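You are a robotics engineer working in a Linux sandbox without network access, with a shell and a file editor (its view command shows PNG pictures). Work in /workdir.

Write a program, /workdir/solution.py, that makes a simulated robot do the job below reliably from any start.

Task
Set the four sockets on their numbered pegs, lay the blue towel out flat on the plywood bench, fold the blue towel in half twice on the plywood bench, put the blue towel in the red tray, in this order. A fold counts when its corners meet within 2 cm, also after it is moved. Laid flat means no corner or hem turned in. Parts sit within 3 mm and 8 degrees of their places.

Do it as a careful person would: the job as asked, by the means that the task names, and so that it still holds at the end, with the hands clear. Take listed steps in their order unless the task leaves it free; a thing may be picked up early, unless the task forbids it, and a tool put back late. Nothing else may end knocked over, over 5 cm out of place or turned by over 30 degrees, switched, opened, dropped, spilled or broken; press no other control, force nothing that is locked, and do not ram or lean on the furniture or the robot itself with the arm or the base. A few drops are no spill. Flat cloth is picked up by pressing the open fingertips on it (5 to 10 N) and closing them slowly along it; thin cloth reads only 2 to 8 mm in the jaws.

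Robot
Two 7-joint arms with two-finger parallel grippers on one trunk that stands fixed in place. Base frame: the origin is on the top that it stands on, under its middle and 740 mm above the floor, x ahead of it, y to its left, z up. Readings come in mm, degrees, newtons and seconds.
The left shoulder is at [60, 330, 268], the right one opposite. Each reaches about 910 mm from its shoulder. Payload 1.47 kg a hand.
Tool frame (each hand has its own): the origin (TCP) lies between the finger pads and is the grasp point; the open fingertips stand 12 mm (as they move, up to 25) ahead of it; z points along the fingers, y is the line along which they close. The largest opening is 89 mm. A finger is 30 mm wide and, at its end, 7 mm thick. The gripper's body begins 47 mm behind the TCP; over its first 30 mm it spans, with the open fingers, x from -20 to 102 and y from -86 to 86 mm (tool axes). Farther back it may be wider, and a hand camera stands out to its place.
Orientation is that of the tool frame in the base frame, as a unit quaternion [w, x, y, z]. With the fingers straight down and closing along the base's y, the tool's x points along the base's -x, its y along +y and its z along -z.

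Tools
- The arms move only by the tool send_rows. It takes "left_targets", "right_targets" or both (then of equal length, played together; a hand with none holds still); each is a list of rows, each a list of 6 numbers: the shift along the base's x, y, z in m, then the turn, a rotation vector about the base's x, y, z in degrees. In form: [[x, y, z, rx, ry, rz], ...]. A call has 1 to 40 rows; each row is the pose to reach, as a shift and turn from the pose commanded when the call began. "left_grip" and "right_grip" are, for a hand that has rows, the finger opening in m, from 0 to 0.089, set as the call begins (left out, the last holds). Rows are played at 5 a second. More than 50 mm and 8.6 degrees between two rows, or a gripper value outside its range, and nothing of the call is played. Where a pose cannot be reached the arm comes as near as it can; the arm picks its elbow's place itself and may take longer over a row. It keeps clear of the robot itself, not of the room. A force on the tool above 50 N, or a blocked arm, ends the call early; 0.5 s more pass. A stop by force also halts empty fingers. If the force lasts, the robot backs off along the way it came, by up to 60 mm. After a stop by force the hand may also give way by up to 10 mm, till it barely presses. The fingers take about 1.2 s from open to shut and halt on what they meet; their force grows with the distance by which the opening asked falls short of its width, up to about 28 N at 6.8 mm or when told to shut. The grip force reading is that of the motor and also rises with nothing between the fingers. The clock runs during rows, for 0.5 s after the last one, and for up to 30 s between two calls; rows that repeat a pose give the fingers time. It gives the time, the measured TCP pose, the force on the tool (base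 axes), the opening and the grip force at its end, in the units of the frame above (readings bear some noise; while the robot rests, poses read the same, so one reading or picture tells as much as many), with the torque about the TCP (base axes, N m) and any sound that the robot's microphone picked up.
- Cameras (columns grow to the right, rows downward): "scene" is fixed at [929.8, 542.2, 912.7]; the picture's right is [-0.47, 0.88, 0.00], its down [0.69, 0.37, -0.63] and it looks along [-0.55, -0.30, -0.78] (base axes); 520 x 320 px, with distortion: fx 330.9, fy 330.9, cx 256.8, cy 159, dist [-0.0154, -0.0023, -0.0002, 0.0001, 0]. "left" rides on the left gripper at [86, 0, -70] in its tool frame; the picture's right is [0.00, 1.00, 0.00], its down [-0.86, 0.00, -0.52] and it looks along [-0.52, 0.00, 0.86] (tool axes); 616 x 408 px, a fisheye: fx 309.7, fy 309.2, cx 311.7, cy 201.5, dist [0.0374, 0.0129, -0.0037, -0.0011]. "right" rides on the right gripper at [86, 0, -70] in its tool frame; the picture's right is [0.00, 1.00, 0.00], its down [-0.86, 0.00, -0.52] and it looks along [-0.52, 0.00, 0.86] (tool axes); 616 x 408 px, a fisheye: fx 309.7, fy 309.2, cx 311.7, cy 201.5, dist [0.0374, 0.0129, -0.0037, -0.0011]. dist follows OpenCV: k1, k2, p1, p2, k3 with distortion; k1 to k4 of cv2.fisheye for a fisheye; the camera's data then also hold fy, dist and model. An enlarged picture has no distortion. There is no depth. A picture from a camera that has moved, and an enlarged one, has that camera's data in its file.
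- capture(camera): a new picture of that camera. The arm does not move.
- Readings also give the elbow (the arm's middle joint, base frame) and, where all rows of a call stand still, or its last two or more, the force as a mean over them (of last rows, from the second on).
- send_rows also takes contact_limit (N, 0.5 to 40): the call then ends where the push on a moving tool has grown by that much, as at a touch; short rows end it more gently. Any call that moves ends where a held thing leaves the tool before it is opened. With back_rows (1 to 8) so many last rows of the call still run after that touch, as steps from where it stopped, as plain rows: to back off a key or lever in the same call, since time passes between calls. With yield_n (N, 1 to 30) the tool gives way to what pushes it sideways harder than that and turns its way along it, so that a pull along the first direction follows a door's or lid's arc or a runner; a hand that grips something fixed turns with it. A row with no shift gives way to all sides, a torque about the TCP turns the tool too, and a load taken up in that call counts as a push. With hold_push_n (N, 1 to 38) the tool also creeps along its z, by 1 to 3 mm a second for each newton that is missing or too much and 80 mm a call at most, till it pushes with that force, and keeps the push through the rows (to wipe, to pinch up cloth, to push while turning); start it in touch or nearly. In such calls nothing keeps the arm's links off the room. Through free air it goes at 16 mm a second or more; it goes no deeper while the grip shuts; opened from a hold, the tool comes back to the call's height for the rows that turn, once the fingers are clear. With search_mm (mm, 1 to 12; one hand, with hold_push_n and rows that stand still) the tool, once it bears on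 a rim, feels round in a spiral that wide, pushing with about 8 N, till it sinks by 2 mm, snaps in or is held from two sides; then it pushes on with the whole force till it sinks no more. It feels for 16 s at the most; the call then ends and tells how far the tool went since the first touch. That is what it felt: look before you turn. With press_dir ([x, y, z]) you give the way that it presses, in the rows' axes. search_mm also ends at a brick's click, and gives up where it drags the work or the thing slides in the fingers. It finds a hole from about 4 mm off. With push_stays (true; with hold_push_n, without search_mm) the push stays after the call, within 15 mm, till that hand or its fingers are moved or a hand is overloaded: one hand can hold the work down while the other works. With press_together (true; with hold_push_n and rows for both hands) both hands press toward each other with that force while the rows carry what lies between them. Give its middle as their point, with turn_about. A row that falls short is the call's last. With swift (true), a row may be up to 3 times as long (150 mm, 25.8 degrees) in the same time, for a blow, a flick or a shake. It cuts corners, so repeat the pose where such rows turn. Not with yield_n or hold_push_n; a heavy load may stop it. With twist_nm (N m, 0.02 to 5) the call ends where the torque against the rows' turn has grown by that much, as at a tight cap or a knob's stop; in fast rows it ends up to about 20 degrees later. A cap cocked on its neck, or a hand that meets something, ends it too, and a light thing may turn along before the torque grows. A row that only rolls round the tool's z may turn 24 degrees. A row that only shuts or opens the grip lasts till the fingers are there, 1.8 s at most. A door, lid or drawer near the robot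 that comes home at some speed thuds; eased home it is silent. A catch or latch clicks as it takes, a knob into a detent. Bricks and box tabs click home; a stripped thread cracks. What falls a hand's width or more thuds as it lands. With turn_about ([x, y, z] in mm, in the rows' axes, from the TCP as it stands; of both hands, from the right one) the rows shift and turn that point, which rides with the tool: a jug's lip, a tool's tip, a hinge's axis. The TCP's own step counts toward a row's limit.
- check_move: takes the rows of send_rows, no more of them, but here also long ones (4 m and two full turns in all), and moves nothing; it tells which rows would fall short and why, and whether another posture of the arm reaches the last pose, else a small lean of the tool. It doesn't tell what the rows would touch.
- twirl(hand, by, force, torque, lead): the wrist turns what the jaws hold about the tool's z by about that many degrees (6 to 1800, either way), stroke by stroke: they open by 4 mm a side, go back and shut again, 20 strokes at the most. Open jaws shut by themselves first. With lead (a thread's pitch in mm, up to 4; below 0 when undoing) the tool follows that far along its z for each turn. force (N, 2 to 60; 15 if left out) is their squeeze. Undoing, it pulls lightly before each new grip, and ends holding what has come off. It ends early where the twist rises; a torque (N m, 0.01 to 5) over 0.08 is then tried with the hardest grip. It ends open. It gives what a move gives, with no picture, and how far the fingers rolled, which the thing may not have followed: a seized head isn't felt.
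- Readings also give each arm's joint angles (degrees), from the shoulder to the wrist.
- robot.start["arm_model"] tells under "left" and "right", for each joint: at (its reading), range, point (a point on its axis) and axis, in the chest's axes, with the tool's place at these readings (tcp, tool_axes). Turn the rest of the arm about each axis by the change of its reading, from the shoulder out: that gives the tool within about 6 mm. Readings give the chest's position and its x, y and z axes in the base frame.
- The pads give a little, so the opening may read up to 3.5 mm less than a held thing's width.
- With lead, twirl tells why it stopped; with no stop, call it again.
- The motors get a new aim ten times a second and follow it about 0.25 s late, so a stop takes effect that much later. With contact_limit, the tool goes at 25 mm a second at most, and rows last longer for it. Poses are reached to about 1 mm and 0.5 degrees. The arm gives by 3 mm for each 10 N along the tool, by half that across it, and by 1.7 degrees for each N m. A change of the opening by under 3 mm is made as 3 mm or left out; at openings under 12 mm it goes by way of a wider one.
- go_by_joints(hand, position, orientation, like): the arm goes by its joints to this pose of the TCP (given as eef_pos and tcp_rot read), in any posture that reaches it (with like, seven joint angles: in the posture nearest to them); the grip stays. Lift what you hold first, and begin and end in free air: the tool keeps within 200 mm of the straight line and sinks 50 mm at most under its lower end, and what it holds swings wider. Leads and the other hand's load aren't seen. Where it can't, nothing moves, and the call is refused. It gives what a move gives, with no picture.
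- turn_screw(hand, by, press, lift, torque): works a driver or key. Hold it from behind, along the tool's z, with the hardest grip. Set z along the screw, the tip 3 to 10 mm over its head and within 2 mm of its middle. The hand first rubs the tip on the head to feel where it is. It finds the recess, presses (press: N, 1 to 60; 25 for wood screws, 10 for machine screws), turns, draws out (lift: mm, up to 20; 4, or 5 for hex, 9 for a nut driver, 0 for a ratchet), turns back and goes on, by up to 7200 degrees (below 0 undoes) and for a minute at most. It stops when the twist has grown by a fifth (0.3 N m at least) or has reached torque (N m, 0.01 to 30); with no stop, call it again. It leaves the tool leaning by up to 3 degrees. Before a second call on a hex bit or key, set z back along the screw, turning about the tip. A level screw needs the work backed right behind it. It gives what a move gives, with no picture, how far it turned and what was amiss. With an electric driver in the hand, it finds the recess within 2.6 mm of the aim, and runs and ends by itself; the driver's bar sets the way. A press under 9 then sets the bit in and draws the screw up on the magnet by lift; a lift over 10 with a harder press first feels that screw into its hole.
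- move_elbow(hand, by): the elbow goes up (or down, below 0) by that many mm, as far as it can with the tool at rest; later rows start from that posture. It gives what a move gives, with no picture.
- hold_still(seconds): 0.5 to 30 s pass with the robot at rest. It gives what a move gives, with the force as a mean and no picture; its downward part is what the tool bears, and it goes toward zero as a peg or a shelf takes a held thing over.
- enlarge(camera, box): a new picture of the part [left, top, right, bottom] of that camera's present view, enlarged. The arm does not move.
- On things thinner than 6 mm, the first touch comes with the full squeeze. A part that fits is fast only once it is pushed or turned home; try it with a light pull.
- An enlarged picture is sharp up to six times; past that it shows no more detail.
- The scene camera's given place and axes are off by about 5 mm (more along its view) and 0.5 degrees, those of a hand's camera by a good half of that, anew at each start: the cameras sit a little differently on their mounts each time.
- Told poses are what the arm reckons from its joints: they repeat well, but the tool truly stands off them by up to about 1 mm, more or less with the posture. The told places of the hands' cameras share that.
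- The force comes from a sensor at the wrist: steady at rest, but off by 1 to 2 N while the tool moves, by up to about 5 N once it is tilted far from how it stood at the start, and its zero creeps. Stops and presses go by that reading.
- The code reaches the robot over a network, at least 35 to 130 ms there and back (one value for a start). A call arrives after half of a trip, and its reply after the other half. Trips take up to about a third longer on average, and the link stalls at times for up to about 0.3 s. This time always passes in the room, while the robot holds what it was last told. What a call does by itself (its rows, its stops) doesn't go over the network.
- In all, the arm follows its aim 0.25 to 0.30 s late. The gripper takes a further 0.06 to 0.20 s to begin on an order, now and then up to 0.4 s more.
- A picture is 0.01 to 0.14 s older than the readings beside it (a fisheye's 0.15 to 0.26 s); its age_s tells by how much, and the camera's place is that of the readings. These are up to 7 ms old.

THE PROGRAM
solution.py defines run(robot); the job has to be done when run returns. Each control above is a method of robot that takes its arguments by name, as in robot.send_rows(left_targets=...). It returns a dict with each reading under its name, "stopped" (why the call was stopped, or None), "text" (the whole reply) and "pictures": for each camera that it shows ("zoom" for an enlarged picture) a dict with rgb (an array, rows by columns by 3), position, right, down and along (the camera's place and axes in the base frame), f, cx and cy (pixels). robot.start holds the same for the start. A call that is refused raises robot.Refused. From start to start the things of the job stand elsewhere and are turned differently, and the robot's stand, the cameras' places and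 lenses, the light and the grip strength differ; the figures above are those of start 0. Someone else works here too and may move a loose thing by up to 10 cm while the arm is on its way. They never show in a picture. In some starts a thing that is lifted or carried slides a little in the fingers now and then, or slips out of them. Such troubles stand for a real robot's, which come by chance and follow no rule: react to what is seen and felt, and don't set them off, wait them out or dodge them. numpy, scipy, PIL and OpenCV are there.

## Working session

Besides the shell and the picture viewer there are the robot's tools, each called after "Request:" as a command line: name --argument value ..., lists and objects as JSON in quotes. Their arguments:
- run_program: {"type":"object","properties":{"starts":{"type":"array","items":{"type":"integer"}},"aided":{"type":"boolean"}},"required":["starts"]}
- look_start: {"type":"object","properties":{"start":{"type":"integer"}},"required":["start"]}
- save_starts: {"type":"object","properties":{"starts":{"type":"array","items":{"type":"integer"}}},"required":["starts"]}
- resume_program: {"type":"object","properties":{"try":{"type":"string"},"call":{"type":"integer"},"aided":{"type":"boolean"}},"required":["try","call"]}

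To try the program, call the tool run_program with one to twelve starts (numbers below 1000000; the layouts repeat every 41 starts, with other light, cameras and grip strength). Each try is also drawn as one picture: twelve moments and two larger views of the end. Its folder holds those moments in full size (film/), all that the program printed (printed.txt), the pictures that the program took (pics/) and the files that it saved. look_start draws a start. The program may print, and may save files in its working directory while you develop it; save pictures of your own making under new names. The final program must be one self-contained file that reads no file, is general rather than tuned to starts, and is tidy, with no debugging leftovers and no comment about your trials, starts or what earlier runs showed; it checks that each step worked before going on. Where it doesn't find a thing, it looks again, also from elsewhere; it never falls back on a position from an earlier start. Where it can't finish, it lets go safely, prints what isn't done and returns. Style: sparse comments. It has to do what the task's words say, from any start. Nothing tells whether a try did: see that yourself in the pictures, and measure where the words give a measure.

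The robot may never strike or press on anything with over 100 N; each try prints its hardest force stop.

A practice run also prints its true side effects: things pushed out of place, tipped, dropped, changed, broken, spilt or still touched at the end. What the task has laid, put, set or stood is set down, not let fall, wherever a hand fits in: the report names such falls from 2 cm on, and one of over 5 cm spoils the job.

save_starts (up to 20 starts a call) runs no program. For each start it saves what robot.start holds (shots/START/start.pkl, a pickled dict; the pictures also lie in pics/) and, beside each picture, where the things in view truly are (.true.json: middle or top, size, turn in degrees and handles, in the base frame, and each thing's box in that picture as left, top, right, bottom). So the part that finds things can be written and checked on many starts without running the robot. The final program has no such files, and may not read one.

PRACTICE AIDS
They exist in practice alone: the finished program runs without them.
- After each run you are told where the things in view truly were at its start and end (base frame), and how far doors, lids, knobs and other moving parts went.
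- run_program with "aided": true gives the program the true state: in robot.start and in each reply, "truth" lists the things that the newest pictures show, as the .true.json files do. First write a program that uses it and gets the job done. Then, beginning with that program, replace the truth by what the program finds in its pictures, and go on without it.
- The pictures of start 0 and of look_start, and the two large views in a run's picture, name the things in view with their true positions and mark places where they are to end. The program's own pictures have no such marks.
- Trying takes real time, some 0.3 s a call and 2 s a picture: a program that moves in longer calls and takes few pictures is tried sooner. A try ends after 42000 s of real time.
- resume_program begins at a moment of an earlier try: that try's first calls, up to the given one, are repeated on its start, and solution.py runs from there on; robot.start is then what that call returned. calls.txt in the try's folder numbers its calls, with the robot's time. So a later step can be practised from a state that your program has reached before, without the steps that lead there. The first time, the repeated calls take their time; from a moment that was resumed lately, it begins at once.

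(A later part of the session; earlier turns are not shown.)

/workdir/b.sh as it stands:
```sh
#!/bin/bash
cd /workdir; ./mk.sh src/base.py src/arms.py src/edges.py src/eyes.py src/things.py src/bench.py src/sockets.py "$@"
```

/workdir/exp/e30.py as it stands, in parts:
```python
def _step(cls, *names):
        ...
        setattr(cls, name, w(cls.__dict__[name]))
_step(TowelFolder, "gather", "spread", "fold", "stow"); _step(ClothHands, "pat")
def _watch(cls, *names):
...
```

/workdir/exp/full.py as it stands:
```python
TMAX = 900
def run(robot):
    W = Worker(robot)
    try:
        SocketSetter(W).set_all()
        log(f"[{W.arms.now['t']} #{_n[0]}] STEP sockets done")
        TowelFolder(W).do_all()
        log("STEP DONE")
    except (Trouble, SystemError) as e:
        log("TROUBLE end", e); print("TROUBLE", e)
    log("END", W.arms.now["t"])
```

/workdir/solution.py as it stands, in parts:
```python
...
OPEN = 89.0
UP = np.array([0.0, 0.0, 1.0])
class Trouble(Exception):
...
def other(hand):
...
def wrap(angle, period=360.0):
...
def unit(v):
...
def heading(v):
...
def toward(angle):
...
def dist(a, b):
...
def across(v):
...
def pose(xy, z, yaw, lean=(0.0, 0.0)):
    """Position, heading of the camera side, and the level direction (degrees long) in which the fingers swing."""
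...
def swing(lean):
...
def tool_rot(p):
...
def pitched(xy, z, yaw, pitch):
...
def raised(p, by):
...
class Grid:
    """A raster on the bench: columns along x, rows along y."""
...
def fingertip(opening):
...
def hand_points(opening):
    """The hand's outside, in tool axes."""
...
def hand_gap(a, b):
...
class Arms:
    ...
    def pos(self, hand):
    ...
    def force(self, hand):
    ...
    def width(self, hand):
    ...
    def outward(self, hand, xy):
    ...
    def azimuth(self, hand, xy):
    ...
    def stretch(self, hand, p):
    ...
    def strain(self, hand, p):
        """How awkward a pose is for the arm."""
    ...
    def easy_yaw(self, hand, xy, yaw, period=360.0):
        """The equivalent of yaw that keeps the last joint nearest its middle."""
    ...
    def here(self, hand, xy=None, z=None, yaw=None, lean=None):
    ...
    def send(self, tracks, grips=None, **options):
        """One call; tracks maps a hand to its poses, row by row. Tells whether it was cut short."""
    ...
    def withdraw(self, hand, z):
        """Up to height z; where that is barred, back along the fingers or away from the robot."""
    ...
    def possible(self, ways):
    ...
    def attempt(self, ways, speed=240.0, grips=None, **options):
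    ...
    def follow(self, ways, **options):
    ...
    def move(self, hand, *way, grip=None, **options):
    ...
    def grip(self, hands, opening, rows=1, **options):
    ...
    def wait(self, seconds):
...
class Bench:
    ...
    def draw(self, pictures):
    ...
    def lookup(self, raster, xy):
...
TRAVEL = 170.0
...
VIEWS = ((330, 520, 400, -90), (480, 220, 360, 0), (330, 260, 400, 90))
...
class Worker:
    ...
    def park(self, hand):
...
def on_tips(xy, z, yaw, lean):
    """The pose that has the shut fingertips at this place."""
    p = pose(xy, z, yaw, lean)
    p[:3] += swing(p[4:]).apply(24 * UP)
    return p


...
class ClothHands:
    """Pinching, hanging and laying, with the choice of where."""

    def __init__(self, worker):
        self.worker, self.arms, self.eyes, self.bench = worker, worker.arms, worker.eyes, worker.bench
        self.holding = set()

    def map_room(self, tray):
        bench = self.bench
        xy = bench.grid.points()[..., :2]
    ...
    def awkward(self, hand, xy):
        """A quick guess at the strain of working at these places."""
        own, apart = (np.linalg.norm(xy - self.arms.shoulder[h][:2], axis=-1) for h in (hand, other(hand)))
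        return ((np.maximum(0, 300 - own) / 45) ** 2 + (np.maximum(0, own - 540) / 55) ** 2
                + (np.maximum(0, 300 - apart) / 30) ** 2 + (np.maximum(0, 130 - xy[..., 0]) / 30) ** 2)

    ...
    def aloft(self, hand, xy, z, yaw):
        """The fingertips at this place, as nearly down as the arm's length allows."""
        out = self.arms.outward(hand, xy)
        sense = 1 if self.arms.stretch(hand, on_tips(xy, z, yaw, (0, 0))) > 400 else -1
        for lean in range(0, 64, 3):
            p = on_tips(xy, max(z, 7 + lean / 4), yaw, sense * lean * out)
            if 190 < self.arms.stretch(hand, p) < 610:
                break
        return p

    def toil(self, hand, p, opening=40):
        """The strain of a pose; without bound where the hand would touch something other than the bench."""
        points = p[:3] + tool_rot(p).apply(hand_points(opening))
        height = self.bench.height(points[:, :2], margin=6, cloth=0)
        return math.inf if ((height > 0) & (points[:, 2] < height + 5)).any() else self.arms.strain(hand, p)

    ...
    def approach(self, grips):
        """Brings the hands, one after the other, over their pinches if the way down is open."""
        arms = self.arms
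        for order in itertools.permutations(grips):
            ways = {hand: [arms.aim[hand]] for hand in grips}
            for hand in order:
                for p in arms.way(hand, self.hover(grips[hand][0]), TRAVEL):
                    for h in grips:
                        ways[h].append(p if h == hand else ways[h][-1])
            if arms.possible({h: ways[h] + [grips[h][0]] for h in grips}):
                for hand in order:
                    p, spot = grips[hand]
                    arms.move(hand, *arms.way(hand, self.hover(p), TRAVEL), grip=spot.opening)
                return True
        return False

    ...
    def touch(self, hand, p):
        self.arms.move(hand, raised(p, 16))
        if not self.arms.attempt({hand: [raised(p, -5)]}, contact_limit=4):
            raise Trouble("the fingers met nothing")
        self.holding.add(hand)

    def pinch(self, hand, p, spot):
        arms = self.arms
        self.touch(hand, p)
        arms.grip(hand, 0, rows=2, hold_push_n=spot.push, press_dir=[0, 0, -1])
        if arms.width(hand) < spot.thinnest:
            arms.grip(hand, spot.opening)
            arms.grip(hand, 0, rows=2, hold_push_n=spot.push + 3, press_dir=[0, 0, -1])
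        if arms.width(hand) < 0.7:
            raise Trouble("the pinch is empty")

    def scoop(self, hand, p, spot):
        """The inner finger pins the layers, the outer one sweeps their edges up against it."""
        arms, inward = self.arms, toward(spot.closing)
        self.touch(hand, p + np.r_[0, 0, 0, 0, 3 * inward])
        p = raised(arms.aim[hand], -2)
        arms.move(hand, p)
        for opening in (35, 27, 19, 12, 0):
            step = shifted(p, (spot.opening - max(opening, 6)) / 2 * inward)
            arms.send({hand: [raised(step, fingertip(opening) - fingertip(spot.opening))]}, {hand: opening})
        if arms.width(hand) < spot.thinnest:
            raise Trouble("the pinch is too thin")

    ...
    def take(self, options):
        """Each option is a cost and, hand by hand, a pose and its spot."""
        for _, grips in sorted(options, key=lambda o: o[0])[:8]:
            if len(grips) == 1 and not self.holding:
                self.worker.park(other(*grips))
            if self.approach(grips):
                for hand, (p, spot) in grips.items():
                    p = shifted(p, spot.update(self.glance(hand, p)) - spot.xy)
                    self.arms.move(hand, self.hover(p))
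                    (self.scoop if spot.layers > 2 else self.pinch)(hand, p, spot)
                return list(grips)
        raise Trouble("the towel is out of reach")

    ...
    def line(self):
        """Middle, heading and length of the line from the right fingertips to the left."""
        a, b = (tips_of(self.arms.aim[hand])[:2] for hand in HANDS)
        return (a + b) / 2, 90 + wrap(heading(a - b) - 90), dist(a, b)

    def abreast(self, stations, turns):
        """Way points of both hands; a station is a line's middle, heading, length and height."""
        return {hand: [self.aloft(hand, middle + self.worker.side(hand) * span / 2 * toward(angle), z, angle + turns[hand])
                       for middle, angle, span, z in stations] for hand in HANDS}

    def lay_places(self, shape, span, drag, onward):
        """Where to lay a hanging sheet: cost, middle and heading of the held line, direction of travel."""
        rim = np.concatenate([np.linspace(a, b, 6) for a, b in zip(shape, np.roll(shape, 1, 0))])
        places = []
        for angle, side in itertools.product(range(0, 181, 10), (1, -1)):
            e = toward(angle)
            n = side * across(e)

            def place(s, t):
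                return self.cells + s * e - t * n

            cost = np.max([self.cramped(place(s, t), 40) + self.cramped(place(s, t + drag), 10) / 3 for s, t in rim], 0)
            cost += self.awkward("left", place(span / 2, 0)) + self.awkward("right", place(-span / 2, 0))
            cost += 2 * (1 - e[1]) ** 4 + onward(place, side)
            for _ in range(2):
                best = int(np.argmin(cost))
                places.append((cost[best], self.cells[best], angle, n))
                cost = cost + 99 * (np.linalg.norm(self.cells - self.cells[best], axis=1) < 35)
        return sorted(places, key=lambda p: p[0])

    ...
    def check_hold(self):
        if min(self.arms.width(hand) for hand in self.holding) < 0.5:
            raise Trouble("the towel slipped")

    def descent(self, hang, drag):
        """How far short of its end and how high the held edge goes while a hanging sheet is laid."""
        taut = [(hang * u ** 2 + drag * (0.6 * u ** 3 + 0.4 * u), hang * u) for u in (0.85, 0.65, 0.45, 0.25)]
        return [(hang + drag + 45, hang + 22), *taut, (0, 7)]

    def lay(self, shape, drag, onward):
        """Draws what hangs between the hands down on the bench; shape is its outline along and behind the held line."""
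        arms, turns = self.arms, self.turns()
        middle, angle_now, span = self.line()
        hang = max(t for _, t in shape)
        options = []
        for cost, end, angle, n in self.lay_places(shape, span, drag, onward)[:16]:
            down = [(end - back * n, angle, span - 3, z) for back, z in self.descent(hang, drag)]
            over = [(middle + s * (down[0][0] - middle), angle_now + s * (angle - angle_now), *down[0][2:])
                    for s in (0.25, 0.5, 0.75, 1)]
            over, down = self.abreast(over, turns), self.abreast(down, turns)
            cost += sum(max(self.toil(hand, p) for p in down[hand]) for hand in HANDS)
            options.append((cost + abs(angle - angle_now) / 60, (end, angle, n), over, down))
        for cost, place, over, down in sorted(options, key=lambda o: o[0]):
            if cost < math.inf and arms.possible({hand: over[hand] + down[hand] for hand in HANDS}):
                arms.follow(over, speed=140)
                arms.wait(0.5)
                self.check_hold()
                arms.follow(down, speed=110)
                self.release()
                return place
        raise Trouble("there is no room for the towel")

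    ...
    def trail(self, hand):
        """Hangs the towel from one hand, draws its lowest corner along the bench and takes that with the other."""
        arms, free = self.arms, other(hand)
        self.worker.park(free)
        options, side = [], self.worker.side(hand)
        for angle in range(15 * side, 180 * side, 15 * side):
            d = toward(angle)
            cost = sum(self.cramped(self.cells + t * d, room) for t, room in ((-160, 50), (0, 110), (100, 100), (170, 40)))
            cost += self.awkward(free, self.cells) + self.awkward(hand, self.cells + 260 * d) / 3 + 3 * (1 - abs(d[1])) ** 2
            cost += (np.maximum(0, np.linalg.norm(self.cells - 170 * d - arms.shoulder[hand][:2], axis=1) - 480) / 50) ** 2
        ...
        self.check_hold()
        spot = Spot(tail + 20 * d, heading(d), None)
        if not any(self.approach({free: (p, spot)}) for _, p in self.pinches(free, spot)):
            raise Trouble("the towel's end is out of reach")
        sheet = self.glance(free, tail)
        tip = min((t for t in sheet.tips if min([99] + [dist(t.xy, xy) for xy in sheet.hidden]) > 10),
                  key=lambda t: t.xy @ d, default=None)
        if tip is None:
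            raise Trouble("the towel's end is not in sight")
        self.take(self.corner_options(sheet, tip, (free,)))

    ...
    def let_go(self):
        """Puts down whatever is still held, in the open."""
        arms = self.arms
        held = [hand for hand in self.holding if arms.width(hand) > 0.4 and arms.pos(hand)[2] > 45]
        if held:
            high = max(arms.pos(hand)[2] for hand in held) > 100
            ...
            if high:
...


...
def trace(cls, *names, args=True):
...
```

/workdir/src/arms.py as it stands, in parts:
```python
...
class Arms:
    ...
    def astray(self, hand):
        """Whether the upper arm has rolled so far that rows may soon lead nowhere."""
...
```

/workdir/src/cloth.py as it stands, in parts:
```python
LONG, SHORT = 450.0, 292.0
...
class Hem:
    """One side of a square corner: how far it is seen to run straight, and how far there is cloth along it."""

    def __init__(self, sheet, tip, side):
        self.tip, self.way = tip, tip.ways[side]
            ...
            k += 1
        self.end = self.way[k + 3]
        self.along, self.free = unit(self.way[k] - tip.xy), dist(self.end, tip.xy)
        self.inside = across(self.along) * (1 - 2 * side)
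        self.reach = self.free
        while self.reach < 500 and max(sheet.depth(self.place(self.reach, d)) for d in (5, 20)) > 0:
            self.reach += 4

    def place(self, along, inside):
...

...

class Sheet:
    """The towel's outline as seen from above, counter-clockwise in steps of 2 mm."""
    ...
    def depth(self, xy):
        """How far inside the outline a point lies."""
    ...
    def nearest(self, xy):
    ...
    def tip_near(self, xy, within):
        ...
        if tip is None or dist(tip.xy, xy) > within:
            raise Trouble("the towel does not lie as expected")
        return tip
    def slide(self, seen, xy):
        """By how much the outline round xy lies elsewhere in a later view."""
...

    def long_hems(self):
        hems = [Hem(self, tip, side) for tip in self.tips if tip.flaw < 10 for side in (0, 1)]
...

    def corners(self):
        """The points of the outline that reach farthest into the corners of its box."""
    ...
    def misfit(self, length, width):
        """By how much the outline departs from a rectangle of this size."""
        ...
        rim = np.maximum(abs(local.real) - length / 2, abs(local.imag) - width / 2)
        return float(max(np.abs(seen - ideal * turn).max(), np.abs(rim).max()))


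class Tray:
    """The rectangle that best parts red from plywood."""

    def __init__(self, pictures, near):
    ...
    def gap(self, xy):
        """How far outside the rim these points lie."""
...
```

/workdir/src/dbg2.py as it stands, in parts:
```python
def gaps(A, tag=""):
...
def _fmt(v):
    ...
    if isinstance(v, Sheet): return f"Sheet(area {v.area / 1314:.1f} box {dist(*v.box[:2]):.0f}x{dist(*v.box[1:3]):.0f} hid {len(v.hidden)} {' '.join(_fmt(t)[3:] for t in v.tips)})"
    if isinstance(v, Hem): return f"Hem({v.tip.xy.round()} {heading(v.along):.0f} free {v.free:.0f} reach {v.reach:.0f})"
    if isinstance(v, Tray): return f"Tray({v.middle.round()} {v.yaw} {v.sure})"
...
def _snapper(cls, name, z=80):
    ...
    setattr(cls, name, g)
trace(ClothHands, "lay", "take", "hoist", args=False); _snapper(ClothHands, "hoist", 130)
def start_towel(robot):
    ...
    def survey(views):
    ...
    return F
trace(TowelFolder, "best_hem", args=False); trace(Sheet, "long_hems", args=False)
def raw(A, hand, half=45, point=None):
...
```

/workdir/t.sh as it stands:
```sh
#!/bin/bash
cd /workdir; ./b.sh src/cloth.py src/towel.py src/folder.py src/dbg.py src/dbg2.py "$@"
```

```bash
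cd /workdir && cat > src/towel.py <<'EOF'
HOVER = 150.0
PINCH, SCOOP, BITE = 36.0, 55.0, 42.0


def on_tips(xy, z, yaw, lean=(0.0, 0.0)):
    """The pose that has the shut fingertips at this place."""
    p = pose(xy, z, yaw, lean)
    p[:3] += swing(p[4:]).apply(24 * UP)
    return p


def tips_of(p):
    return p[:3] - swing(p[4:]).apply(24 * UP)


def shifted(p, by):
    return p + np.r_[by, 0, 0, 0, 0]


class Spot:
    """A place to take hold, the heading along which the jaws close there, and that in which the cloth runs off.

    From a closer view, update tells where the place has got to."""

    def __init__(self, xy, closing, inward=0.0, update=None, opening=PINCH, corner=False):
        self.xy, self.closing, self.inward = xy, closing, inward
        self.update, self.opening, self.corner = update, opening, corner

    @classmethod
    def on_hem(cls, sheet, hem, along=42.0):
        xy = hem.spot(along)
        return cls(xy, heading(hem.along), heading(hem.tip.inward), lambda seen: xy + sheet.slide(seen, xy), corner=True)

    @classmethod
    def anywhere(cls, xy, closing, inward):
        def update(seen):
            if seen.depth(xy) < 8:
                raise Trouble("the towel does not lie as expected")
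            return xy

        return cls(xy, closing, inward, update)


class ClothHands:
    """Pinching, hanging and laying, with the choice of where."""

    def __init__(self, worker):
        self.worker, self.arms, self.eyes, self.bench = worker, worker.arms, worker.eyes, worker.bench
        self.holding = {}
        self.spoilt = []

    def map_room(self, tray):
        def inside(mask):
            return (ndimage.distance_transform_edt(mask) - ndimage.distance_transform_edt(~mask)) * bench.grid.step

        bench = self.bench
        xy = bench.grid.points()[..., :2]
        bench.relief = np.maximum(130.0 * ndimage.binary_dilation(bench.wall), 30.0 * (abs(tray.gap(xy) + 2) < 9))
        free = ~bench.wall & (tray.gap(xy) > 0) & (bench.rail.gap(xy) > 0) & (np.linalg.norm(xy, axis=2) > 55)
        for hand in HANDS:
            free &= np.linalg.norm(xy - self.arms.shoulder[hand][:2], axis=2) > 68
        self.room, self.clear = inside(free & bench.top), inside(free)
        cells = xy[::4, ::4][self.room[::4, ::4] > 10]
        self.cells = cells[self.awkward("left", cells) + self.awkward("right", cells) < 40]
        self.centre = self.cells[np.argmin(self.cramped(self.cells, 250) / 20 + self.awkward_pair(
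            self.cells + [0, 230], self.cells - [0, 230]))]

    def cramped(self, xy, margin):
        return (np.maximum(0, margin - self.bench.lookup(self.room, xy)) / 10) ** 2

    def hemmed_in(self, xy, margin):
        """As cramped, but beyond the bench's edge there is room."""
        return (np.maximum(0, margin - self.bench.lookup(self.clear, xy)) / 10) ** 2

    def awkward(self, hand, xy):
        """A quick guess at the strain of working at these places."""
        own, apart = (np.linalg.norm(xy - self.arms.shoulder[h][:2], axis=-1) for h in (hand, other(hand)))
        return ((np.maximum(0, 300 - own) / 45) ** 2 + (np.maximum(0, own - 540) / 55) ** 2
                + (np.maximum(0, 300 - apart) / 30) ** 2 + (np.maximum(0, 130 - xy[..., 0]) / 30) ** 2)

    def awkward_pair(self, a, b):
        sine = (a - b)[..., 1] / np.linalg.norm(a - b, axis=-1)
        return np.minimum(self.awkward("left", a) + self.awkward("right", b) + 2 * (1 - sine) ** 4,
                          self.awkward("left", b) + self.awkward("right", a) + 2 * (1 + sine) ** 4)

    def aloft(self, hand, xy, z, yaw):
        """The fingertips at this place, as nearly down as the arm's length allows."""
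        out = self.arms.outward(hand, xy)
        sense = 1 if self.arms.stretch(hand, on_tips(xy, z, yaw)) > 400 else -1
        for lean in range(0, 64, 3):
            p = on_tips(xy, max(z, 7 + lean / 4), yaw, sense * lean * out)
            if 190 < self.arms.stretch(hand, p) < 610:
                break
        return p

    def facing(self, hand, xy, inward):
        """The yaw at which the held cloth runs off in this direction, as far as the wrist allows."""
        middle = self.arms.azimuth(hand, xy)
        return middle + np.clip(wrap(inward - self.holding[hand].inward - middle), -115, 115)

    def toil(self, hand, p, opening=PINCH):
        """The strain of a pose; without bound where the hand would touch something other than the bench."""
        points = p[:3] + tool_rot(p).apply(hand_points(opening))
        height = self.bench.height(points[:, :2], margin=6, cloth=0)
        return math.inf if ((height > 0) & (points[:, 2] < height + 5)).any() else self.arms.strain(hand, p)

    def pinches(self, hand, spot):
        """Cost and pose of each way for this hand to take hold there."""
        options = []
        for turn, pitch in itertools.product((90, -90), (0,) if spot.opening == SCOOP else (0, -12, -24, 12, 24)):
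            yaw = self.arms.easy_yaw(hand, spot.xy, spot.closing + turn)
            p = on_tips(spot.xy + np.sign(pitch) * 8 * toward(yaw), abs(pitch) / 4, yaw, pitch * toward(yaw))
            cost = self.toil(hand, p, spot.opening) + abs(pitch) / 15 + 5 * sum(dist(p, old) < 14 for old in self.spoilt)
            if cost < math.inf:
                options.append((cost, p))
        return sorted(options, key=lambda o: o[0])

    def singles(self, hands, spot, cost=0.0):
        return [(cost + more, {hand: (p, spot)}) for hand in hands for more, p in self.pinches(hand, spot)]

    def pairings(self, first, second):
        for a, b in (HANDS, HANDS[::-1]):
            crossing = 2 * (1 - self.worker.side(a) * unit(first.xy - second.xy)[1]) ** 4
            for (cost, p), (more, q) in itertools.product(self.pinches(a, first), self.pinches(b, second)):
                yield cost + more + crossing + (max(0, 45 - hand_gap(p, q)) / 8) ** 2, {a: (p, first), b: (q, second)}

    def hover(self, p):
        return raised(p, HOVER - p[2])

    def approach(self, grips):
        """Brings the hands, one after the other, over their pinches if the way down is open."""
        arms = self.arms
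        for order in itertools.permutations(grips):
            ways = {hand: [arms.aim[hand]] for hand in grips}
            for hand in order:
                for p in arms.way(hand, self.hover(grips[hand][0]), TRAVEL):
                    for h in grips:
                        ways[h].append(p if h == hand else ways[h][-1])
            if arms.possible({h: ways[h] + [grips[h][0]] for h in grips}):
                for hand in order:
                    p, spot = grips[hand]
                    arms.move(hand, *arms.way(hand, self.hover(p), TRAVEL), grip=spot.opening)
                return True
        return False

    def reach(self, options):
        """Approaches the cheapest option that works; each is a cost and, hand by hand, a pose and its spot."""
        options = sorted(options, key=lambda o: o[0])[:8]
        for afresh in (False, True):
            for hand in HANDS:
                if hand not in self.holding and (afresh or self.arms.astray(hand)):
                    self.worker.park(hand)
            for _, grips in options:
                for hand in HANDS:
                    if hand not in grips and hand not in self.holding:
                        self.worker.park(hand)
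                if self.approach(grips):
                    return grips
        raise Trouble("the towel is out of reach")

    def glance(self, hand):
        return Sheet(self.bench, [self.eyes.look(hand)], self.arms.aim[hand], half=300, step=1.0)

    def peek(self, hand, xy, closing):
        """The towel round this place and its plainly seen corners."""
        self.reach(option for turn in (0, 45, 90, 135) for option in self.singles([hand], Spot(xy, closing + turn), turn / 90))
        sheet = self.glance(hand)
        return sheet, [t for t in sheet.tips if all(dist(t.xy, xy) > 10 for xy in sheet.hidden)]

    def take(self, options):
        grips = self.reach(options)
        for hand, (p, spot) in grips.items():
            self.spoilt.append(p)
            p = shifted(p, spot.update(self.glance(hand)) - spot.xy)
            self.arms.move(hand, self.hover(p))
            self.holding[hand] = copy.copy(spot)
            self.holding[hand].inward -= p[3]
            (self.scoop if spot.opening == SCOOP else self.pinch)(hand, p, spot)
            if self.arms.width(hand) < 0.7:
                raise Trouble("the pinch is empty")
            self.spoilt.pop()
        return grips

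    def touch(self, hand, p):
        self.arms.move(hand, raised(p, 16))
        halt = self.arms.attempt({hand: [raised(p, -5)]}, contact_limit=4)
        if not halt or "reach" in halt:
            raise Trouble("the fingers met nothing")

    def pinch(self, hand, p, spot):
        self.touch(hand, p)
        self.arms.grip(hand, 0, rows=2, hold_push_n=7, press_dir=[0, 0, -1])
        if self.arms.width(hand) < 0.7:
            self.arms.move(hand, raised(p, 16), grip=spot.opening + 8)
            self.touch(hand, p)
            self.arms.grip(hand, 0, rows=2, hold_push_n=10, press_dir=[0, 0, -1])

    def scoop(self, hand, p, spot):
        """The inner finger pins the layers, the outer one sweeps their edges up against it."""
        arms, inward = self.arms, toward(spot.inward)
        self.touch(hand, p + np.r_[0, 0, 0, 0, 3 * inward])
        p = raised(arms.aim[hand], -2)
        arms.move(hand, p)
        for opening in (46, 38, 29, 21, 12, 0):
            step = shifted(p, (SCOOP - max(opening, 6)) / 2 * inward)
            arms.send({hand: [raised(step, fingertip(opening) - fingertip(SCOOP))]}, {hand: opening})

    def line(self):
        """Middle, heading and length of the line from the right fingertips to the left."""
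        a, b = (tips_of(self.arms.aim[hand])[:2] for hand in HANDS)
        return (a + b) / 2, 90 + wrap(heading(a - b) - 90), dist(a, b)

    def abreast(self, stations, turns):
        """Way points of both hands; a station is a line's middle, heading, length and height."""
        return {hand: [self.aloft(hand, middle + self.worker.side(hand) * span / 2 * toward(angle), z, angle + turns[hand])
                       for middle, angle, span, z in stations] for hand in HANDS}

    def turns(self):
        return {hand: self.arms.aim[hand][3] - self.line()[1] for hand in HANDS}

    def hoist(self, z, longest, untwist=False):
        """Lifts what both hands hold and pulls it taut. Gives the span."""
        arms, turns = self.arms, self.turns()
        middle, angle, span = self.line()
        if untwist:
            turns = {h: self.facing(h, arms.aim[h], angle + 90 + 90 * self.worker.side(h)) - angle for h in HANDS}
        for share in (0, 0.3, 0.6, 1):
            stations = [(middle + share * u ** 2 * (self.centre - middle), angle, span - 6, u * z) for u in (1 / 3, 2 / 3, 1)]
            taut = self.abreast([(stations[-1][0], angle, longest, z)], turns)
            ways = self.abreast(stations, turns)
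            if arms.possible({hand: ways[hand] + taut[hand] for hand in HANDS}):
                break
        else:
            raise Trouble("the towel cannot be lifted there")
        arms.follow(ways, speed=130)

        def tension():
            return (arms.force("right") - arms.force("left"))[:2] @ toward(angle) / 2

        slack = tension()
        for _ in range(4):
            if not arms.attempt(taut, contact_limit=2.2) or tension() > slack + 1.3:
                break
        self.check_hold()
        return self.line()[2]

    def check_hold(self):
        if min(self.arms.width(hand) for hand in self.holding) < 0.5:
            raise Trouble("the towel slipped")

    def descent(self, hang, drag):
        """How far short of its end and how high the held edge goes while a hanging sheet is laid."""
        taut = [(hang * u ** 2 + drag * (0.6 * u ** 3 + 0.4 * u), hang * u) for u in (0.85, 0.65, 0.45, 0.25)]
        return [(hang + drag + 45, hang + 22), *taut, (0, 7)]

    def lay_places(self, shape, span, drag, sides, onward):
        """Where to lay a hanging sheet: cost, middle and heading of the held line, direction of travel."""
        rim = np.concatenate([np.linspace(a, b, 6) for a, b in zip(shape, np.roll(shape, 1, 0))])
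        places = []
        for angle, side in itertools.product(range(0, 181, 10), sides):
            e = toward(angle)
            n = side * across(e)

            def place(s, t):
                return self.cells + s * e - t * n

            cost = np.max([self.cramped(place(s, t), 40) + self.hemmed_in(place(s, t + drag), 10) / 3 for s, t in rim], 0)
            cost += self.awkward("left", place(span / 2, 0)) + self.awkward("right", place(-span / 2, 0))
            cost += 2 * (1 - e[1]) ** 4 + onward(place)
            for _ in range(2):
                best = int(np.argmin(cost))
                places.append((cost[best], self.cells[best], angle, n))
                cost = cost + 99 * (np.linalg.norm(self.cells - self.cells[best], axis=1) < 35)
        return sorted(places, key=lambda p: p[0])

    def lay(self, shape, drag, sides, onward):
        """Draws what hangs between the hands down on the bench; shape is its outline along and behind the held line."""
        arms, turns = self.arms, self.turns()
        middle, angle_now, span = self.line()
        hang = max(t for _, t in shape)
        options = []
        for cost, end, angle, n in self.lay_places(shape, span, drag, sides, onward)[:20]:
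            down = [(end - back * n, angle, span - 3, z) for back, z in self.descent(hang, drag)]
            over = [(middle + s * (down[0][0] - middle), angle_now + s * (angle - angle_now), *down[0][2:])
                    for s in (0.25, 0.5, 0.75, 1)]
            over, down = self.abreast(over, turns), self.abreast(down, turns)
            cost += sum(max(self.toil(hand, p) for p in down[hand]) for hand in HANDS)
            options.append((cost + abs(angle - angle_now) / 60, (end, angle, n), over, down))
        for cost, place, over, down in sorted(options, key=lambda o: o[0]):
            if cost < math.inf and arms.possible({hand: over[hand] + down[hand] for hand in HANDS}):
                arms.follow(over, speed=140)
                arms.wait(0.5)
                self.check_hold()
                arms.follow(down, speed=110)
                return place
        raise Trouble("there is no room for the towel")

    def release(self, hands):
        hands = list(hands)
        for hand in hands:
            del self.holding[hand]
        self.arms.grip(hands, 30)
        self.arms.attempt({hand: [raised(self.arms.aim[hand], 100)] for hand in hands})

    def smooth_out(self, hand, way):
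        """Lets go of a scooped edge, strokes it out and presses it down."""
        arms = self.arms
        del self.holding[hand]
        arms.grip(hand, 28)
        arms.move(hand, raised(shifted(arms.aim[hand], (BITE + 2) * way), -1), speed=50)
        arms.attempt({hand: [raised(arms.aim[hand], -14)]}, contact_limit=6)
        arms.move(hand, raised(arms.aim[hand], 80), speed=100)

    def pat(self, hand, xy, closing):
        """Presses the cloth down with shut fingertips."""
        (p, _), = self.reach(self.singles([hand], Spot(xy, closing, opening=0))).values()
        self.arms.move(hand, raised(p, 16))
        self.arms.attempt({hand: [raised(p, -5)]}, contact_limit=8)
        self.arms.move(hand, self.hover(p))

    def trail(self, hand):
        """Hangs the towel from one hand, draws its lowest corner along the bench and takes that with the other."""
        arms, free, side = self.arms, other(hand), self.worker.side(hand)
        self.worker.park(free)
        options, now = [], tips_of(arms.aim[hand])
        for angle in range(15 * side, 180 * side, 15 * side):
            d = toward(angle)
            cost = sum(self.cramped(self.cells + t * d, room) for t, room in ((-130, 40), (-50, 100), (60, 100), (170, 40)))
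            cost += self.awkward(free, self.cells) + self.awkward(hand, self.cells + 310 * d) / 3 + 3 * (1 - abs(d[1])) ** 2
            cost += (np.maximum(0, np.linalg.norm(self.cells - 170 * d - arms.shoulder[hand][:2], axis=1) - 480) / 50) ** 2
            cost += self.hemmed_in(self.cells + 280 * d, 0) / 20
            tail = self.cells[np.argmin(cost)]
            yaw = self.facing(hand, tail + 70 * d, angle + 180)
            way = [self.aloft(hand, now, max(now[2], 200), arms.aim[hand][3])]
            way += [self.aloft(hand, tail + t * d, z, yaw) for t, z in ((-170, 535), (-110, 470), (40, 350), (310, 200))]
            options.append((cost.min() + max(self.toil(hand, p) for p in way[1:]) / 3, tail, d, way))
        for cost, tail, d, way in sorted(options, key=lambda o: o[0])[:8]:
            if cost < math.inf and arms.possible({hand: way}):
                break
        else:
            raise Trouble("there is no room for the towel")
        arms.move(hand, *way[:2], speed=200)
        arms.wait(1)
        arms.move(hand, *way[2:], speed=130)
        self.check_hold()
        sheet, tips = self.peek(free, tail - 10 * d, heading(d))
        if not tips:
            raise Trouble("the towel's end is not in sight")
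        tip = min(tips, key=lambda t: t.xy @ d)
        options = self.singles([free], Spot.anywhere(tip.xy + 50 * tip.inward, heading(tip.inward) + 90, heading(d)), 25)
        for hem in sheet.hems([tip]):
            options += [(cost + max(0, 110 - hem.free) / 15 + (grips[free][0][3] / 100) ** 2, grips)
                        for cost, grips in self.singles([free], Spot.on_hem(sheet, hem))]
        self.take(options)

    def put_down(self, hand):
        """Lowers this hand's hold to the bench where it is, and opens."""
        p = self.arms.aim[hand]
        floor = self.bench.height(p[:2] + Grid((0, 0), 60, 15).points()[..., :2], cloth=0).max()
        if tips_of(p)[2] > floor + 35:
            self.arms.attempt({hand: [self.aloft(hand, tips_of(p), floor + 30, p[3])]}, speed=150)
        self.release([hand])

    def let_go(self):
        """Puts down whatever is still held, in the open."""
        arms = self.arms
        aloft = [hand for hand in self.holding if arms.width(hand) > 0.4 and arms.pos(hand)[2] > 90]
        for hand in [hand for hand in self.holding if hand not in aloft[:1]]:
            self.release([hand])
        for hand in aloft[:1]:
            self.worker.park(other(hand))
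            yaw = arms.easy_yaw(hand, self.centre, arms.aim[hand][3], 90)
            way = [self.aloft(hand, self.centre, z, yaw) for z in (max(tips_of(arms.aim[hand])[2], 300), 150)]
            if arms.possible({hand: way}):
                arms.attempt({hand: way}, speed=150)
            self.put_down(hand)
        for hand in HANDS:
            arms.withdraw(hand, HOVER)
EOF
cat > src/folder.py <<'EOF'
SIZES_FOLDED = ((LONG, SHORT), (SHORT, LONG / 2), (LONG / 2, SHORT / 2))
EXTRA = 16


class TowelFolder:
    def __init__(self, worker):
        self.worker, self.arms, self.eyes, self.bench = worker, worker.arms, worker.eyes, worker.bench
        self.hands = ClothHands(worker)
        self.creases = []
        self.held_line = None
        self.failures = 0

    def do_all(self):
        self.begin()
        for _ in range(24):
            try:
                if self.advance(self.look()):
                    return
                self.failures = 0
            except Trouble:
                self.failures += 1
                self.hands.let_go()
        raise Trouble("the towel is not " + ("laid out and folded", "folded twice", "in the tray")[len(self.creases)])

    def advance(self, sheet):
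        """Checks how the towel lies and takes the next step; a spoilt fold is undone. Tells whether all is done."""
        while self.creases and sheet.misfit(*SIZES_FOLDED[len(self.creases)]) > 16:
            self.creases.pop()
        if len(self.creases) == 2:
            if self.tray.gap(sheet.line).max() < 0:
                return True
            self.stow(sheet)
        elif self.creases:
            self.fold_over(sheet)
        elif sheet.flat():
            self.fold_up(sheet)
        else:
            hem = self.best_hem(sheet) if self.failures < 2 else None
            self.spread(sheet, hem) if hem else self.gather(sheet)
        return False

    def begin(self):
        bench, pictures = self.bench, self.worker.survey(VIEWS)
        bench.draw(pictures)
        if not bench.tray.any():
            raise Trouble("the tray was not found")
        self.tray = Tray(pictures, bench.grid.xy(np.argwhere(bench.tray).mean(0)[::-1]))
        self.hands.map_room(self.tray)
        cells = np.argwhere(bench.cloth)[:, ::-1]
        self.near = bench.grid.xy(cells.mean(0)) if len(cells) else self.hands.centre
        self.axis = toward(90)

    def overhead(self, xy, z):
        arms, options = self.arms, []
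        for hand, yaw, pitch in itertools.product(HANDS, range(-180, 180, 15), (16, 30, 44)):
            back = 63 + (pitch - 16) * (z + 70) / 55
            p = pitched(xy - back * toward(yaw), z, arms.easy_yaw(hand, xy, yaw), pitch)
            cost = arms.strain(hand, p) + 6 * (toward(yaw) @ self.axis) ** 2 + dist(arms.aim[hand][:2], xy) / 400
            if cost < math.inf:
                options.append((cost + (pitch - 16) / 3, hand, p))
        for afresh in (False, True):
            for _, hand, p in sorted(options, key=lambda o: o[0])[:10]:
                self.worker.park(other(hand))
                if afresh or arms.astray(hand):
                    self.worker.park(hand)
                way = [arms.here(hand, z=max(arms.aim[hand][2], TRAVEL)), p]
                if arms.possible({hand: way}):
                    arms.move(hand, *way, grip=OPEN)
                    return self.eyes.look(hand)
        raise Trouble("there is no view of the towel")

    def look(self):
        pictures, xy = [], self.near
        for _ in range(4):
            pictures.append(self.overhead(xy, 400 - 70 * len(self.creases)))
            sheet = Sheet(self.bench, pictures, self.near)
            self.near, self.axis = sheet.middle, sheet.axis
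            if not len(sheet.hidden):
                break
            xy = (sheet.middle + sheet.hidden[len(sheet.hidden) // 2]) / 2
        return sheet

    def lay(self, shape, drag, sides, onward):
        end, angle, n = self.hands.lay(shape, drag, sides, onward)
        self.near, self.axis = end - np.mean([t for _, t in shape]) * n, toward(angle)
        self.held_line = end
        return n

    def first_holds(self, sheet):
        """Well inside the outline, since a pinch at a tucked edge would crease it for good."""
        hands, reach = self.hands, np.linalg.norm(sheet.line - sheet.middle, axis=1).max()
        places = [(tip.xy + 70 * tip.inward, heading(tip.inward), (reach - dist(tip.xy, sheet.middle)) / 8) for tip in sheet.tips]
        places += [(xy, heading(sheet.axis), 12) for xy in sheet.middle + np.outer([-50, 0, 50], sheet.axis)]
        for (xy, inward, cost), turn in itertools.product(places, (90, 45, -45, 0)):
            if self.bench.lookup(self.bench.top, xy + Grid((0, 0), 25, 25).points()[..., :2]).all():
                cost += max(0, 35 - sheet.depth(xy)) / 2 + abs(90 - abs(turn)) / 45
                yield from hands.singles(HANDS, Spot.anywhere(xy, inward + turn, inward), cost)

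    def gather(self, sheet):
        """From a heap by way of two opposite corners to a long hem."""
        hands = self.hands
        self.held_line = None
        hand, = hands.take(self.first_holds(sheet))
        for _ in range(5):
            hands.trail(hand)
            if all(spot.corner for spot in hands.holding.values()) and hands.hoist(290, 510, untwist=True) > 395:
                break
            hands.put_down(hand)
            hand = other(hand)
        else:
            raise Trouble("no two corners were found")

        def onward(place):
            return np.minimum(*(hands.awkward_pair(place(s * 215, 0), place(-s * 75, 205)) for s in (1, -1)))

        half = hands.line()[2] / 2
        n = self.lay([(half + 25, -15), (120, 250), (-120, 250), (-half - 25, -15)], 50, (1, -1), onward)
        self.take_peak(n)

    def take_peak(self, n):
        """The towel lies doubled along the held diagonal. One hand goes on to the far end of the other's long hem."""
        hands, (middle, angle, _) = self.hands, self.hands.line()
        peaks = {hand: middle + 85 * self.worker.side(hand) * toward(angle) - 215 * n for hand in HANDS}
        hand = min(HANDS, key=lambda h: hands.awkward(h, peaks[h]))
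        kept = tips_of(self.arms.aim[other(hand)])[:2]
        hands.release([hand])
        sheet, tips = hands.peek(hand, peaks[hand], heading(kept - peaks[hand]))
        hems = [hem for hem in sheet.hems(tips) if 345 < dist(hem.tip.xy, kept) < 460 and hem.along @ unit(kept - hem.tip.xy) > 0.85]
        hem = min(hems, key=lambda hem: hem.tip.xy @ n, default=None)
        if hem is None or (middle - hem.tip.xy) @ n < 120:
            self.held_line = None
            hands.release([other(hand)])
            return
        hands.take(hands.singles([hand], Spot.on_hem(sheet, hem)))
        self.lay_open(hem)

    def best_hem(self, sheet):
        """A long hem with a sound corner, best not the one that was held last."""
        def cost(hem):
            again = self.held_line is not None and abs((self.held_line - hem.tip.xy) @ hem.inside) < 70
            return (hem.tip.flaw / 4 + max(0, 430 - hem.free) / 40 + 4 * again
                    + self.hands.awkward_pair(hem.place(45, 16), hem.place(390, 16)) / 4)

        hems = [hem for hem in sheet.hems(sheet.tips) if 330 < hem.free < 475]
        return min(hems, key=cost, default=None) if sheet.area > 0.53 * LONG * SHORT else None

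    def spread(self, sheet, hem):
        """Lays the towel out from near the two ends of a long hem."""
        spots = Spot.on_hem(sheet, hem), Spot.on_hem(sheet, hem, min(LONG - 42, hem.free - 22))
        self.hands.take(self.hands.pairings(*spots))
        self.lay_open(hem)

    def lay_open(self, hem):
        """The held hem leads, so that it is not turned over."""
        hands = self.hands
        side = -np.sign(across(toward(hands.line()[1])) @ hem.inside)
        hands.hoist(310, 440)

        def onward(place):
            return hands.awkward_pair(place(0, 5), place(0, 265)) + hands.awkward_pair(place(180, 265), place(-180, 265)) / 4

        self.lay([(225, -16), (225, 278), (-225, 278), (-225, -16)], 70, [side], onward)
        hands.release(HANDS)

    def side_spot(self, sheet, ends, inward, inset, closing, opening=PINCH, share=0.5):
        """Inside the side between these corners."""
        def update(seen):
            a, b = (seen.tip_near(xy, 16).xy for xy in tips)
            return seen.nearest(a + share * (b - a)) + inset * inward

        tips = [sheet.tip_near(xy, 30).xy for xy in ends]
        return Spot(update(sheet), heading(inward) + closing, heading(inward), update, opening)

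    def fold_up(self, sheet):
        """Lifts the towel by the line across its length and lays the two halves down together."""
        hands, sides = self.hands, sheet.corners().reshape(2, 2, 2)
        d = unit((sides[1] - sides[0]).mean(0))
        hands.take(hands.pairings(self.side_spot(sheet, sides[0], d, 18, 90), self.side_spot(sheet, sides[1], -d, 18, 90)))
        hang, half = LONG / 2 - 12, SHORT / 2
        hands.hoist(hang + 30, SHORT - 20)

        def onward(place):
            fold = np.minimum(*(hands.awkward(h, place(115, 115)) + hands.awkward(h, place(-115, 115)) for h in HANDS))
            return fold + np.minimum(*(hands.awkward(self.tray_hand(), place(s * 73, 190)) for s in (1, -1)))

        self.creases.append(self.lay([(half, -10), (half, hang), (-half, hang), (-half, -10)], 40, (1, -1), onward))
        hands.release(HANDS)

    def fold_over(self, sheet):
        """Carries the middle of one side over to the opposite one."""
        arms, hands, corners = self.arms, self.hands, sheet.corners()
        if (corners[0] - corners[3]) @ self.creases[0] > 0:
            corners = corners[::-1]
        options = []
        for ends, far in itertools.permutations((corners[[0, 3]], corners[[1, 2]])):
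            n = unit((far - ends).mean(0))
            spot = self.side_spot(sheet, ends, n, BITE - SCOOP / 2, 0, SCOOP, 0.45)
            later = hands.awkward(self.tray_hand(), far[0] - 73 * n + 30 * self.creases[0])
            options += [(cost + later + hands.toil(hand, shifted(p, 270 * n)), {hand: (p, spot)})
                        for hand in HANDS for cost, p in hands.pinches(hand, spot)]
        (hand, (p, spot)), = hands.take(options).items()
        n, start = toward(spot.inward), tips_of(arms.aim[hand])[:2]
        span = (sheet.nearest(spot.xy + SHORT * n) - sheet.nearest(spot.xy)) @ n - 2 * BITE + EXTRA
        arc = (0.08, 35), (0.26, 72), (0.5, 85), (0.74, 70), (0.92, 35), (1, 9)
        arms.move(hand, *(on_tips(start + u * span * n, z, p[3]) for u, z in arc), speed=110)
        hands.smooth_out(hand, n)
        self.creases.append(-n)
        self.near, self.axis = sheet.middle + SHORT / 4 * n, self.creases[0]

    def find_tray(self):
        tray = Tray([self.overhead(self.tray.middle, 380)], self.tray.middle)
        if tray.sure and max(dist(tray.middle, self.tray.middle), 2 * abs(wrap(tray.yaw - self.tray.yaw, 180))) > 10:
            self.tray = tray
            self.hands.map_room(tray)

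    def tray_hand(self):
        return min(HANDS, key=lambda hand: self.hands.awkward(hand, self.tray.middle))

    def stow(self, sheet):
        """Takes the packet by one end and draws it down into the tray."""
        self.find_tray()
        arms, hands, hand = self.arms, self.hands, self.tray_hand()
        corners = sheet.corners()
        ends = corners[np.argsort(STOW_END * corners @ self.creases[0])[:2]]
        inward = unit(corners.mean(0) - ends.mean(0))
        spot, hang = self.side_spot(sheet, ends, inward, BITE - SCOOP / 2, 0, SCOOP), LONG / 2 - BITE + 8

        def ways(p):
            """Cost, direction and way points of laying it along the tray, the held end leading."""
            options = []
            for n in (toward(self.tray.yaw), -toward(self.tray.yaw)):
                yaw = arms.easy_yaw(hand, self.tray.middle, p[3] + heading(n) - heading(-inward))
                down = [hands.aloft(hand, self.tray.middle + (60 - back) * n, z + 6, yaw) for back, z in hands.descent(hang, 40)]
                options.append((max(hands.toil(hand, q, 30) for q in down + [shifted(down[-1], 44 * n)]), n, down))
            return sorted(options, key=lambda o: o[0])

        hands.take((cost + ways(p)[0][0], {hand: (p, spot)}) for cost, p in hands.pinches(hand, spot))
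        p = arms.aim[hand]
        for cost, n, down in ways(p):
            over = [raised(shifted(p, 30 * inward), 100), raised(shifted(p, 120 * inward), hang + 65), raised(down[0], 40)]
            if cost < math.inf and arms.possible({hand: over + down}):
                arms.move(hand, *over, speed=130)
                arms.wait(1)
                hands.check_hold()
                arms.move(hand, *down, speed=100)
                hands.smooth_out(hand, n)
                self.near, self.axis, self.creases[0] = self.tray.middle, n, -STOW_END * n
                return
        raise Trouble("the tray is out of reach")


STOW_END = 1
EOF
python3 - <<'EOF'
p='/workdir/src/cloth.py'; s=open(p).read()
s=s.replace('''    """One side of a square corner: how far it is seen to run straight, and how far there is cloth along it."""

    def __init__(self, sheet, tip, side):''','''    """One side of a square corner, as far as it is seen to run straight."""

    def __init__(self, tip, side):''')
s=s.replace('''        self.reach = self.free
        while self.reach < 500 and max(sheet.depth(self.place(self.reach, d)) for d in (5, 20)) > 0:
            self.reach += 4
''','')
s=s.replace('''        self.end = self.way[k + 3]
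        self.along, self.free = unit(self.way[k] - tip.xy), dist(self.end, tip.xy)
''','''        self.along, self.free = unit(self.way[k] - tip.xy), dist(self.way[k + 3], tip.xy)
''')
a=s.index('    def long_hems(self):'); b=s.index('    def corners(self):')
s=s[:a]+'''    def hems(self, tips):
        hems = [Hem(tip, side) for tip in tips if tip.flaw < 10 for side in (0, 1)]
        return [hem for hem in hems if hem.free > 60]

'''+s[b:]
s=s.replace('''        return float(max(np.abs(seen - ideal * turn).max(), np.abs(rim).max()))
''','''        return float(max(np.abs(seen - ideal * turn).max(), np.abs(rim).max()))

    def flat(self):
        """Whether it has the towel's full size, with no corner cut off."""
        return self.misfit(LONG, SHORT) < 12 and self.area > 0.955 * LONG * SHORT
''')
open(p,'w').write(s)
p='/workdir/src/dbg2.py'; s=open(p).read()
s=s.replace(' reach {v.reach:.0f})',')').replace('trace(TowelFolder, "best_hem", args=False); trace(Sheet, "long_hems", args=False)','trace(TowelFolder, "best_hem", args=False); trace(Sheet, "hems", args=False)')
s=s.replace('trace(ClothHands, "lay", "take", "hoist", args=False); _snapper(ClothHands, "hoist", 130)','''trace(ClothHands, "lay", "take", "hoist", "peek", args=False); trace(Arms, "unwind")
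_pk = ClothHands.peek
def _pk2(self, *a):
    r = _pk(self, *a); gaps(self.arms, "   PEEK"); return r
ClothHands.peek = _pk2''')
open(p,'w').write(s)
p='/workdir/exp/e30.py'; s=open(p).read()
s=s.replace('_step(TowelFolder, "gather", "spread", "fold", "stow"); _step(ClothHands, "pat")','_step(TowelFolder, "gather", "take_peak", "spread", "fold_up", "fold_over", "stow"); _step(ClothHands, "pat", "trail")')
open(p,'w').write(s)
EOF
sed -i 's/^TMAX = 900/TMAX = 620/' exp/full.py; ./t.sh exp/e30.py exp/full.py; python3 -m pyflakes solution.py 2>&1 | head; grep -n "" runs/062_start0/calls.txt | tail -5
```

```text
python3.13: No module named pyflakes
287:287 456.9 s enlarge
288:288 457.0 s check_move
289:289 459.0 s send_rows
290:290 460.0 s hold_still
291:291 460.1 s capture
```

```bash
cd /workdir && ./t.sh exp/e30.py exp/full.py && python3 - <<'EOF'
import ast,builtins,sys
src=open('/workdir/solution.py').read(); t=ast.parse(src)
names={n.id for n in ast.walk(t) if isinstance(n,ast.Name) and isinstance(n.ctx,ast.Load)}
defs={n.id for n in ast.walk(t) if isinstance(n,ast.Name) and not isinstance(n.ctx,ast.Load)}|{n.name for n in ast.walk(t) if isinstance(n,(ast.FunctionDef,ast.ClassDef))}|{a.arg for n in ast.walk(t) if isinstance(n,ast.arguments) for a in n.args+n.kwonlyargs+[x for x in (n.vararg,n.kwarg) if x]}|{(a.asname or a.name) for n in ast.walk(t) if isinstance(n,(ast.Import,ast.ImportFrom)) for a in n.names}|{n.name for n in ast.walk(t) if isinstance(n,ast.ExceptHandler)}
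print(names-defs-set(dir(builtins)))
EOF
```

```text
set()
```

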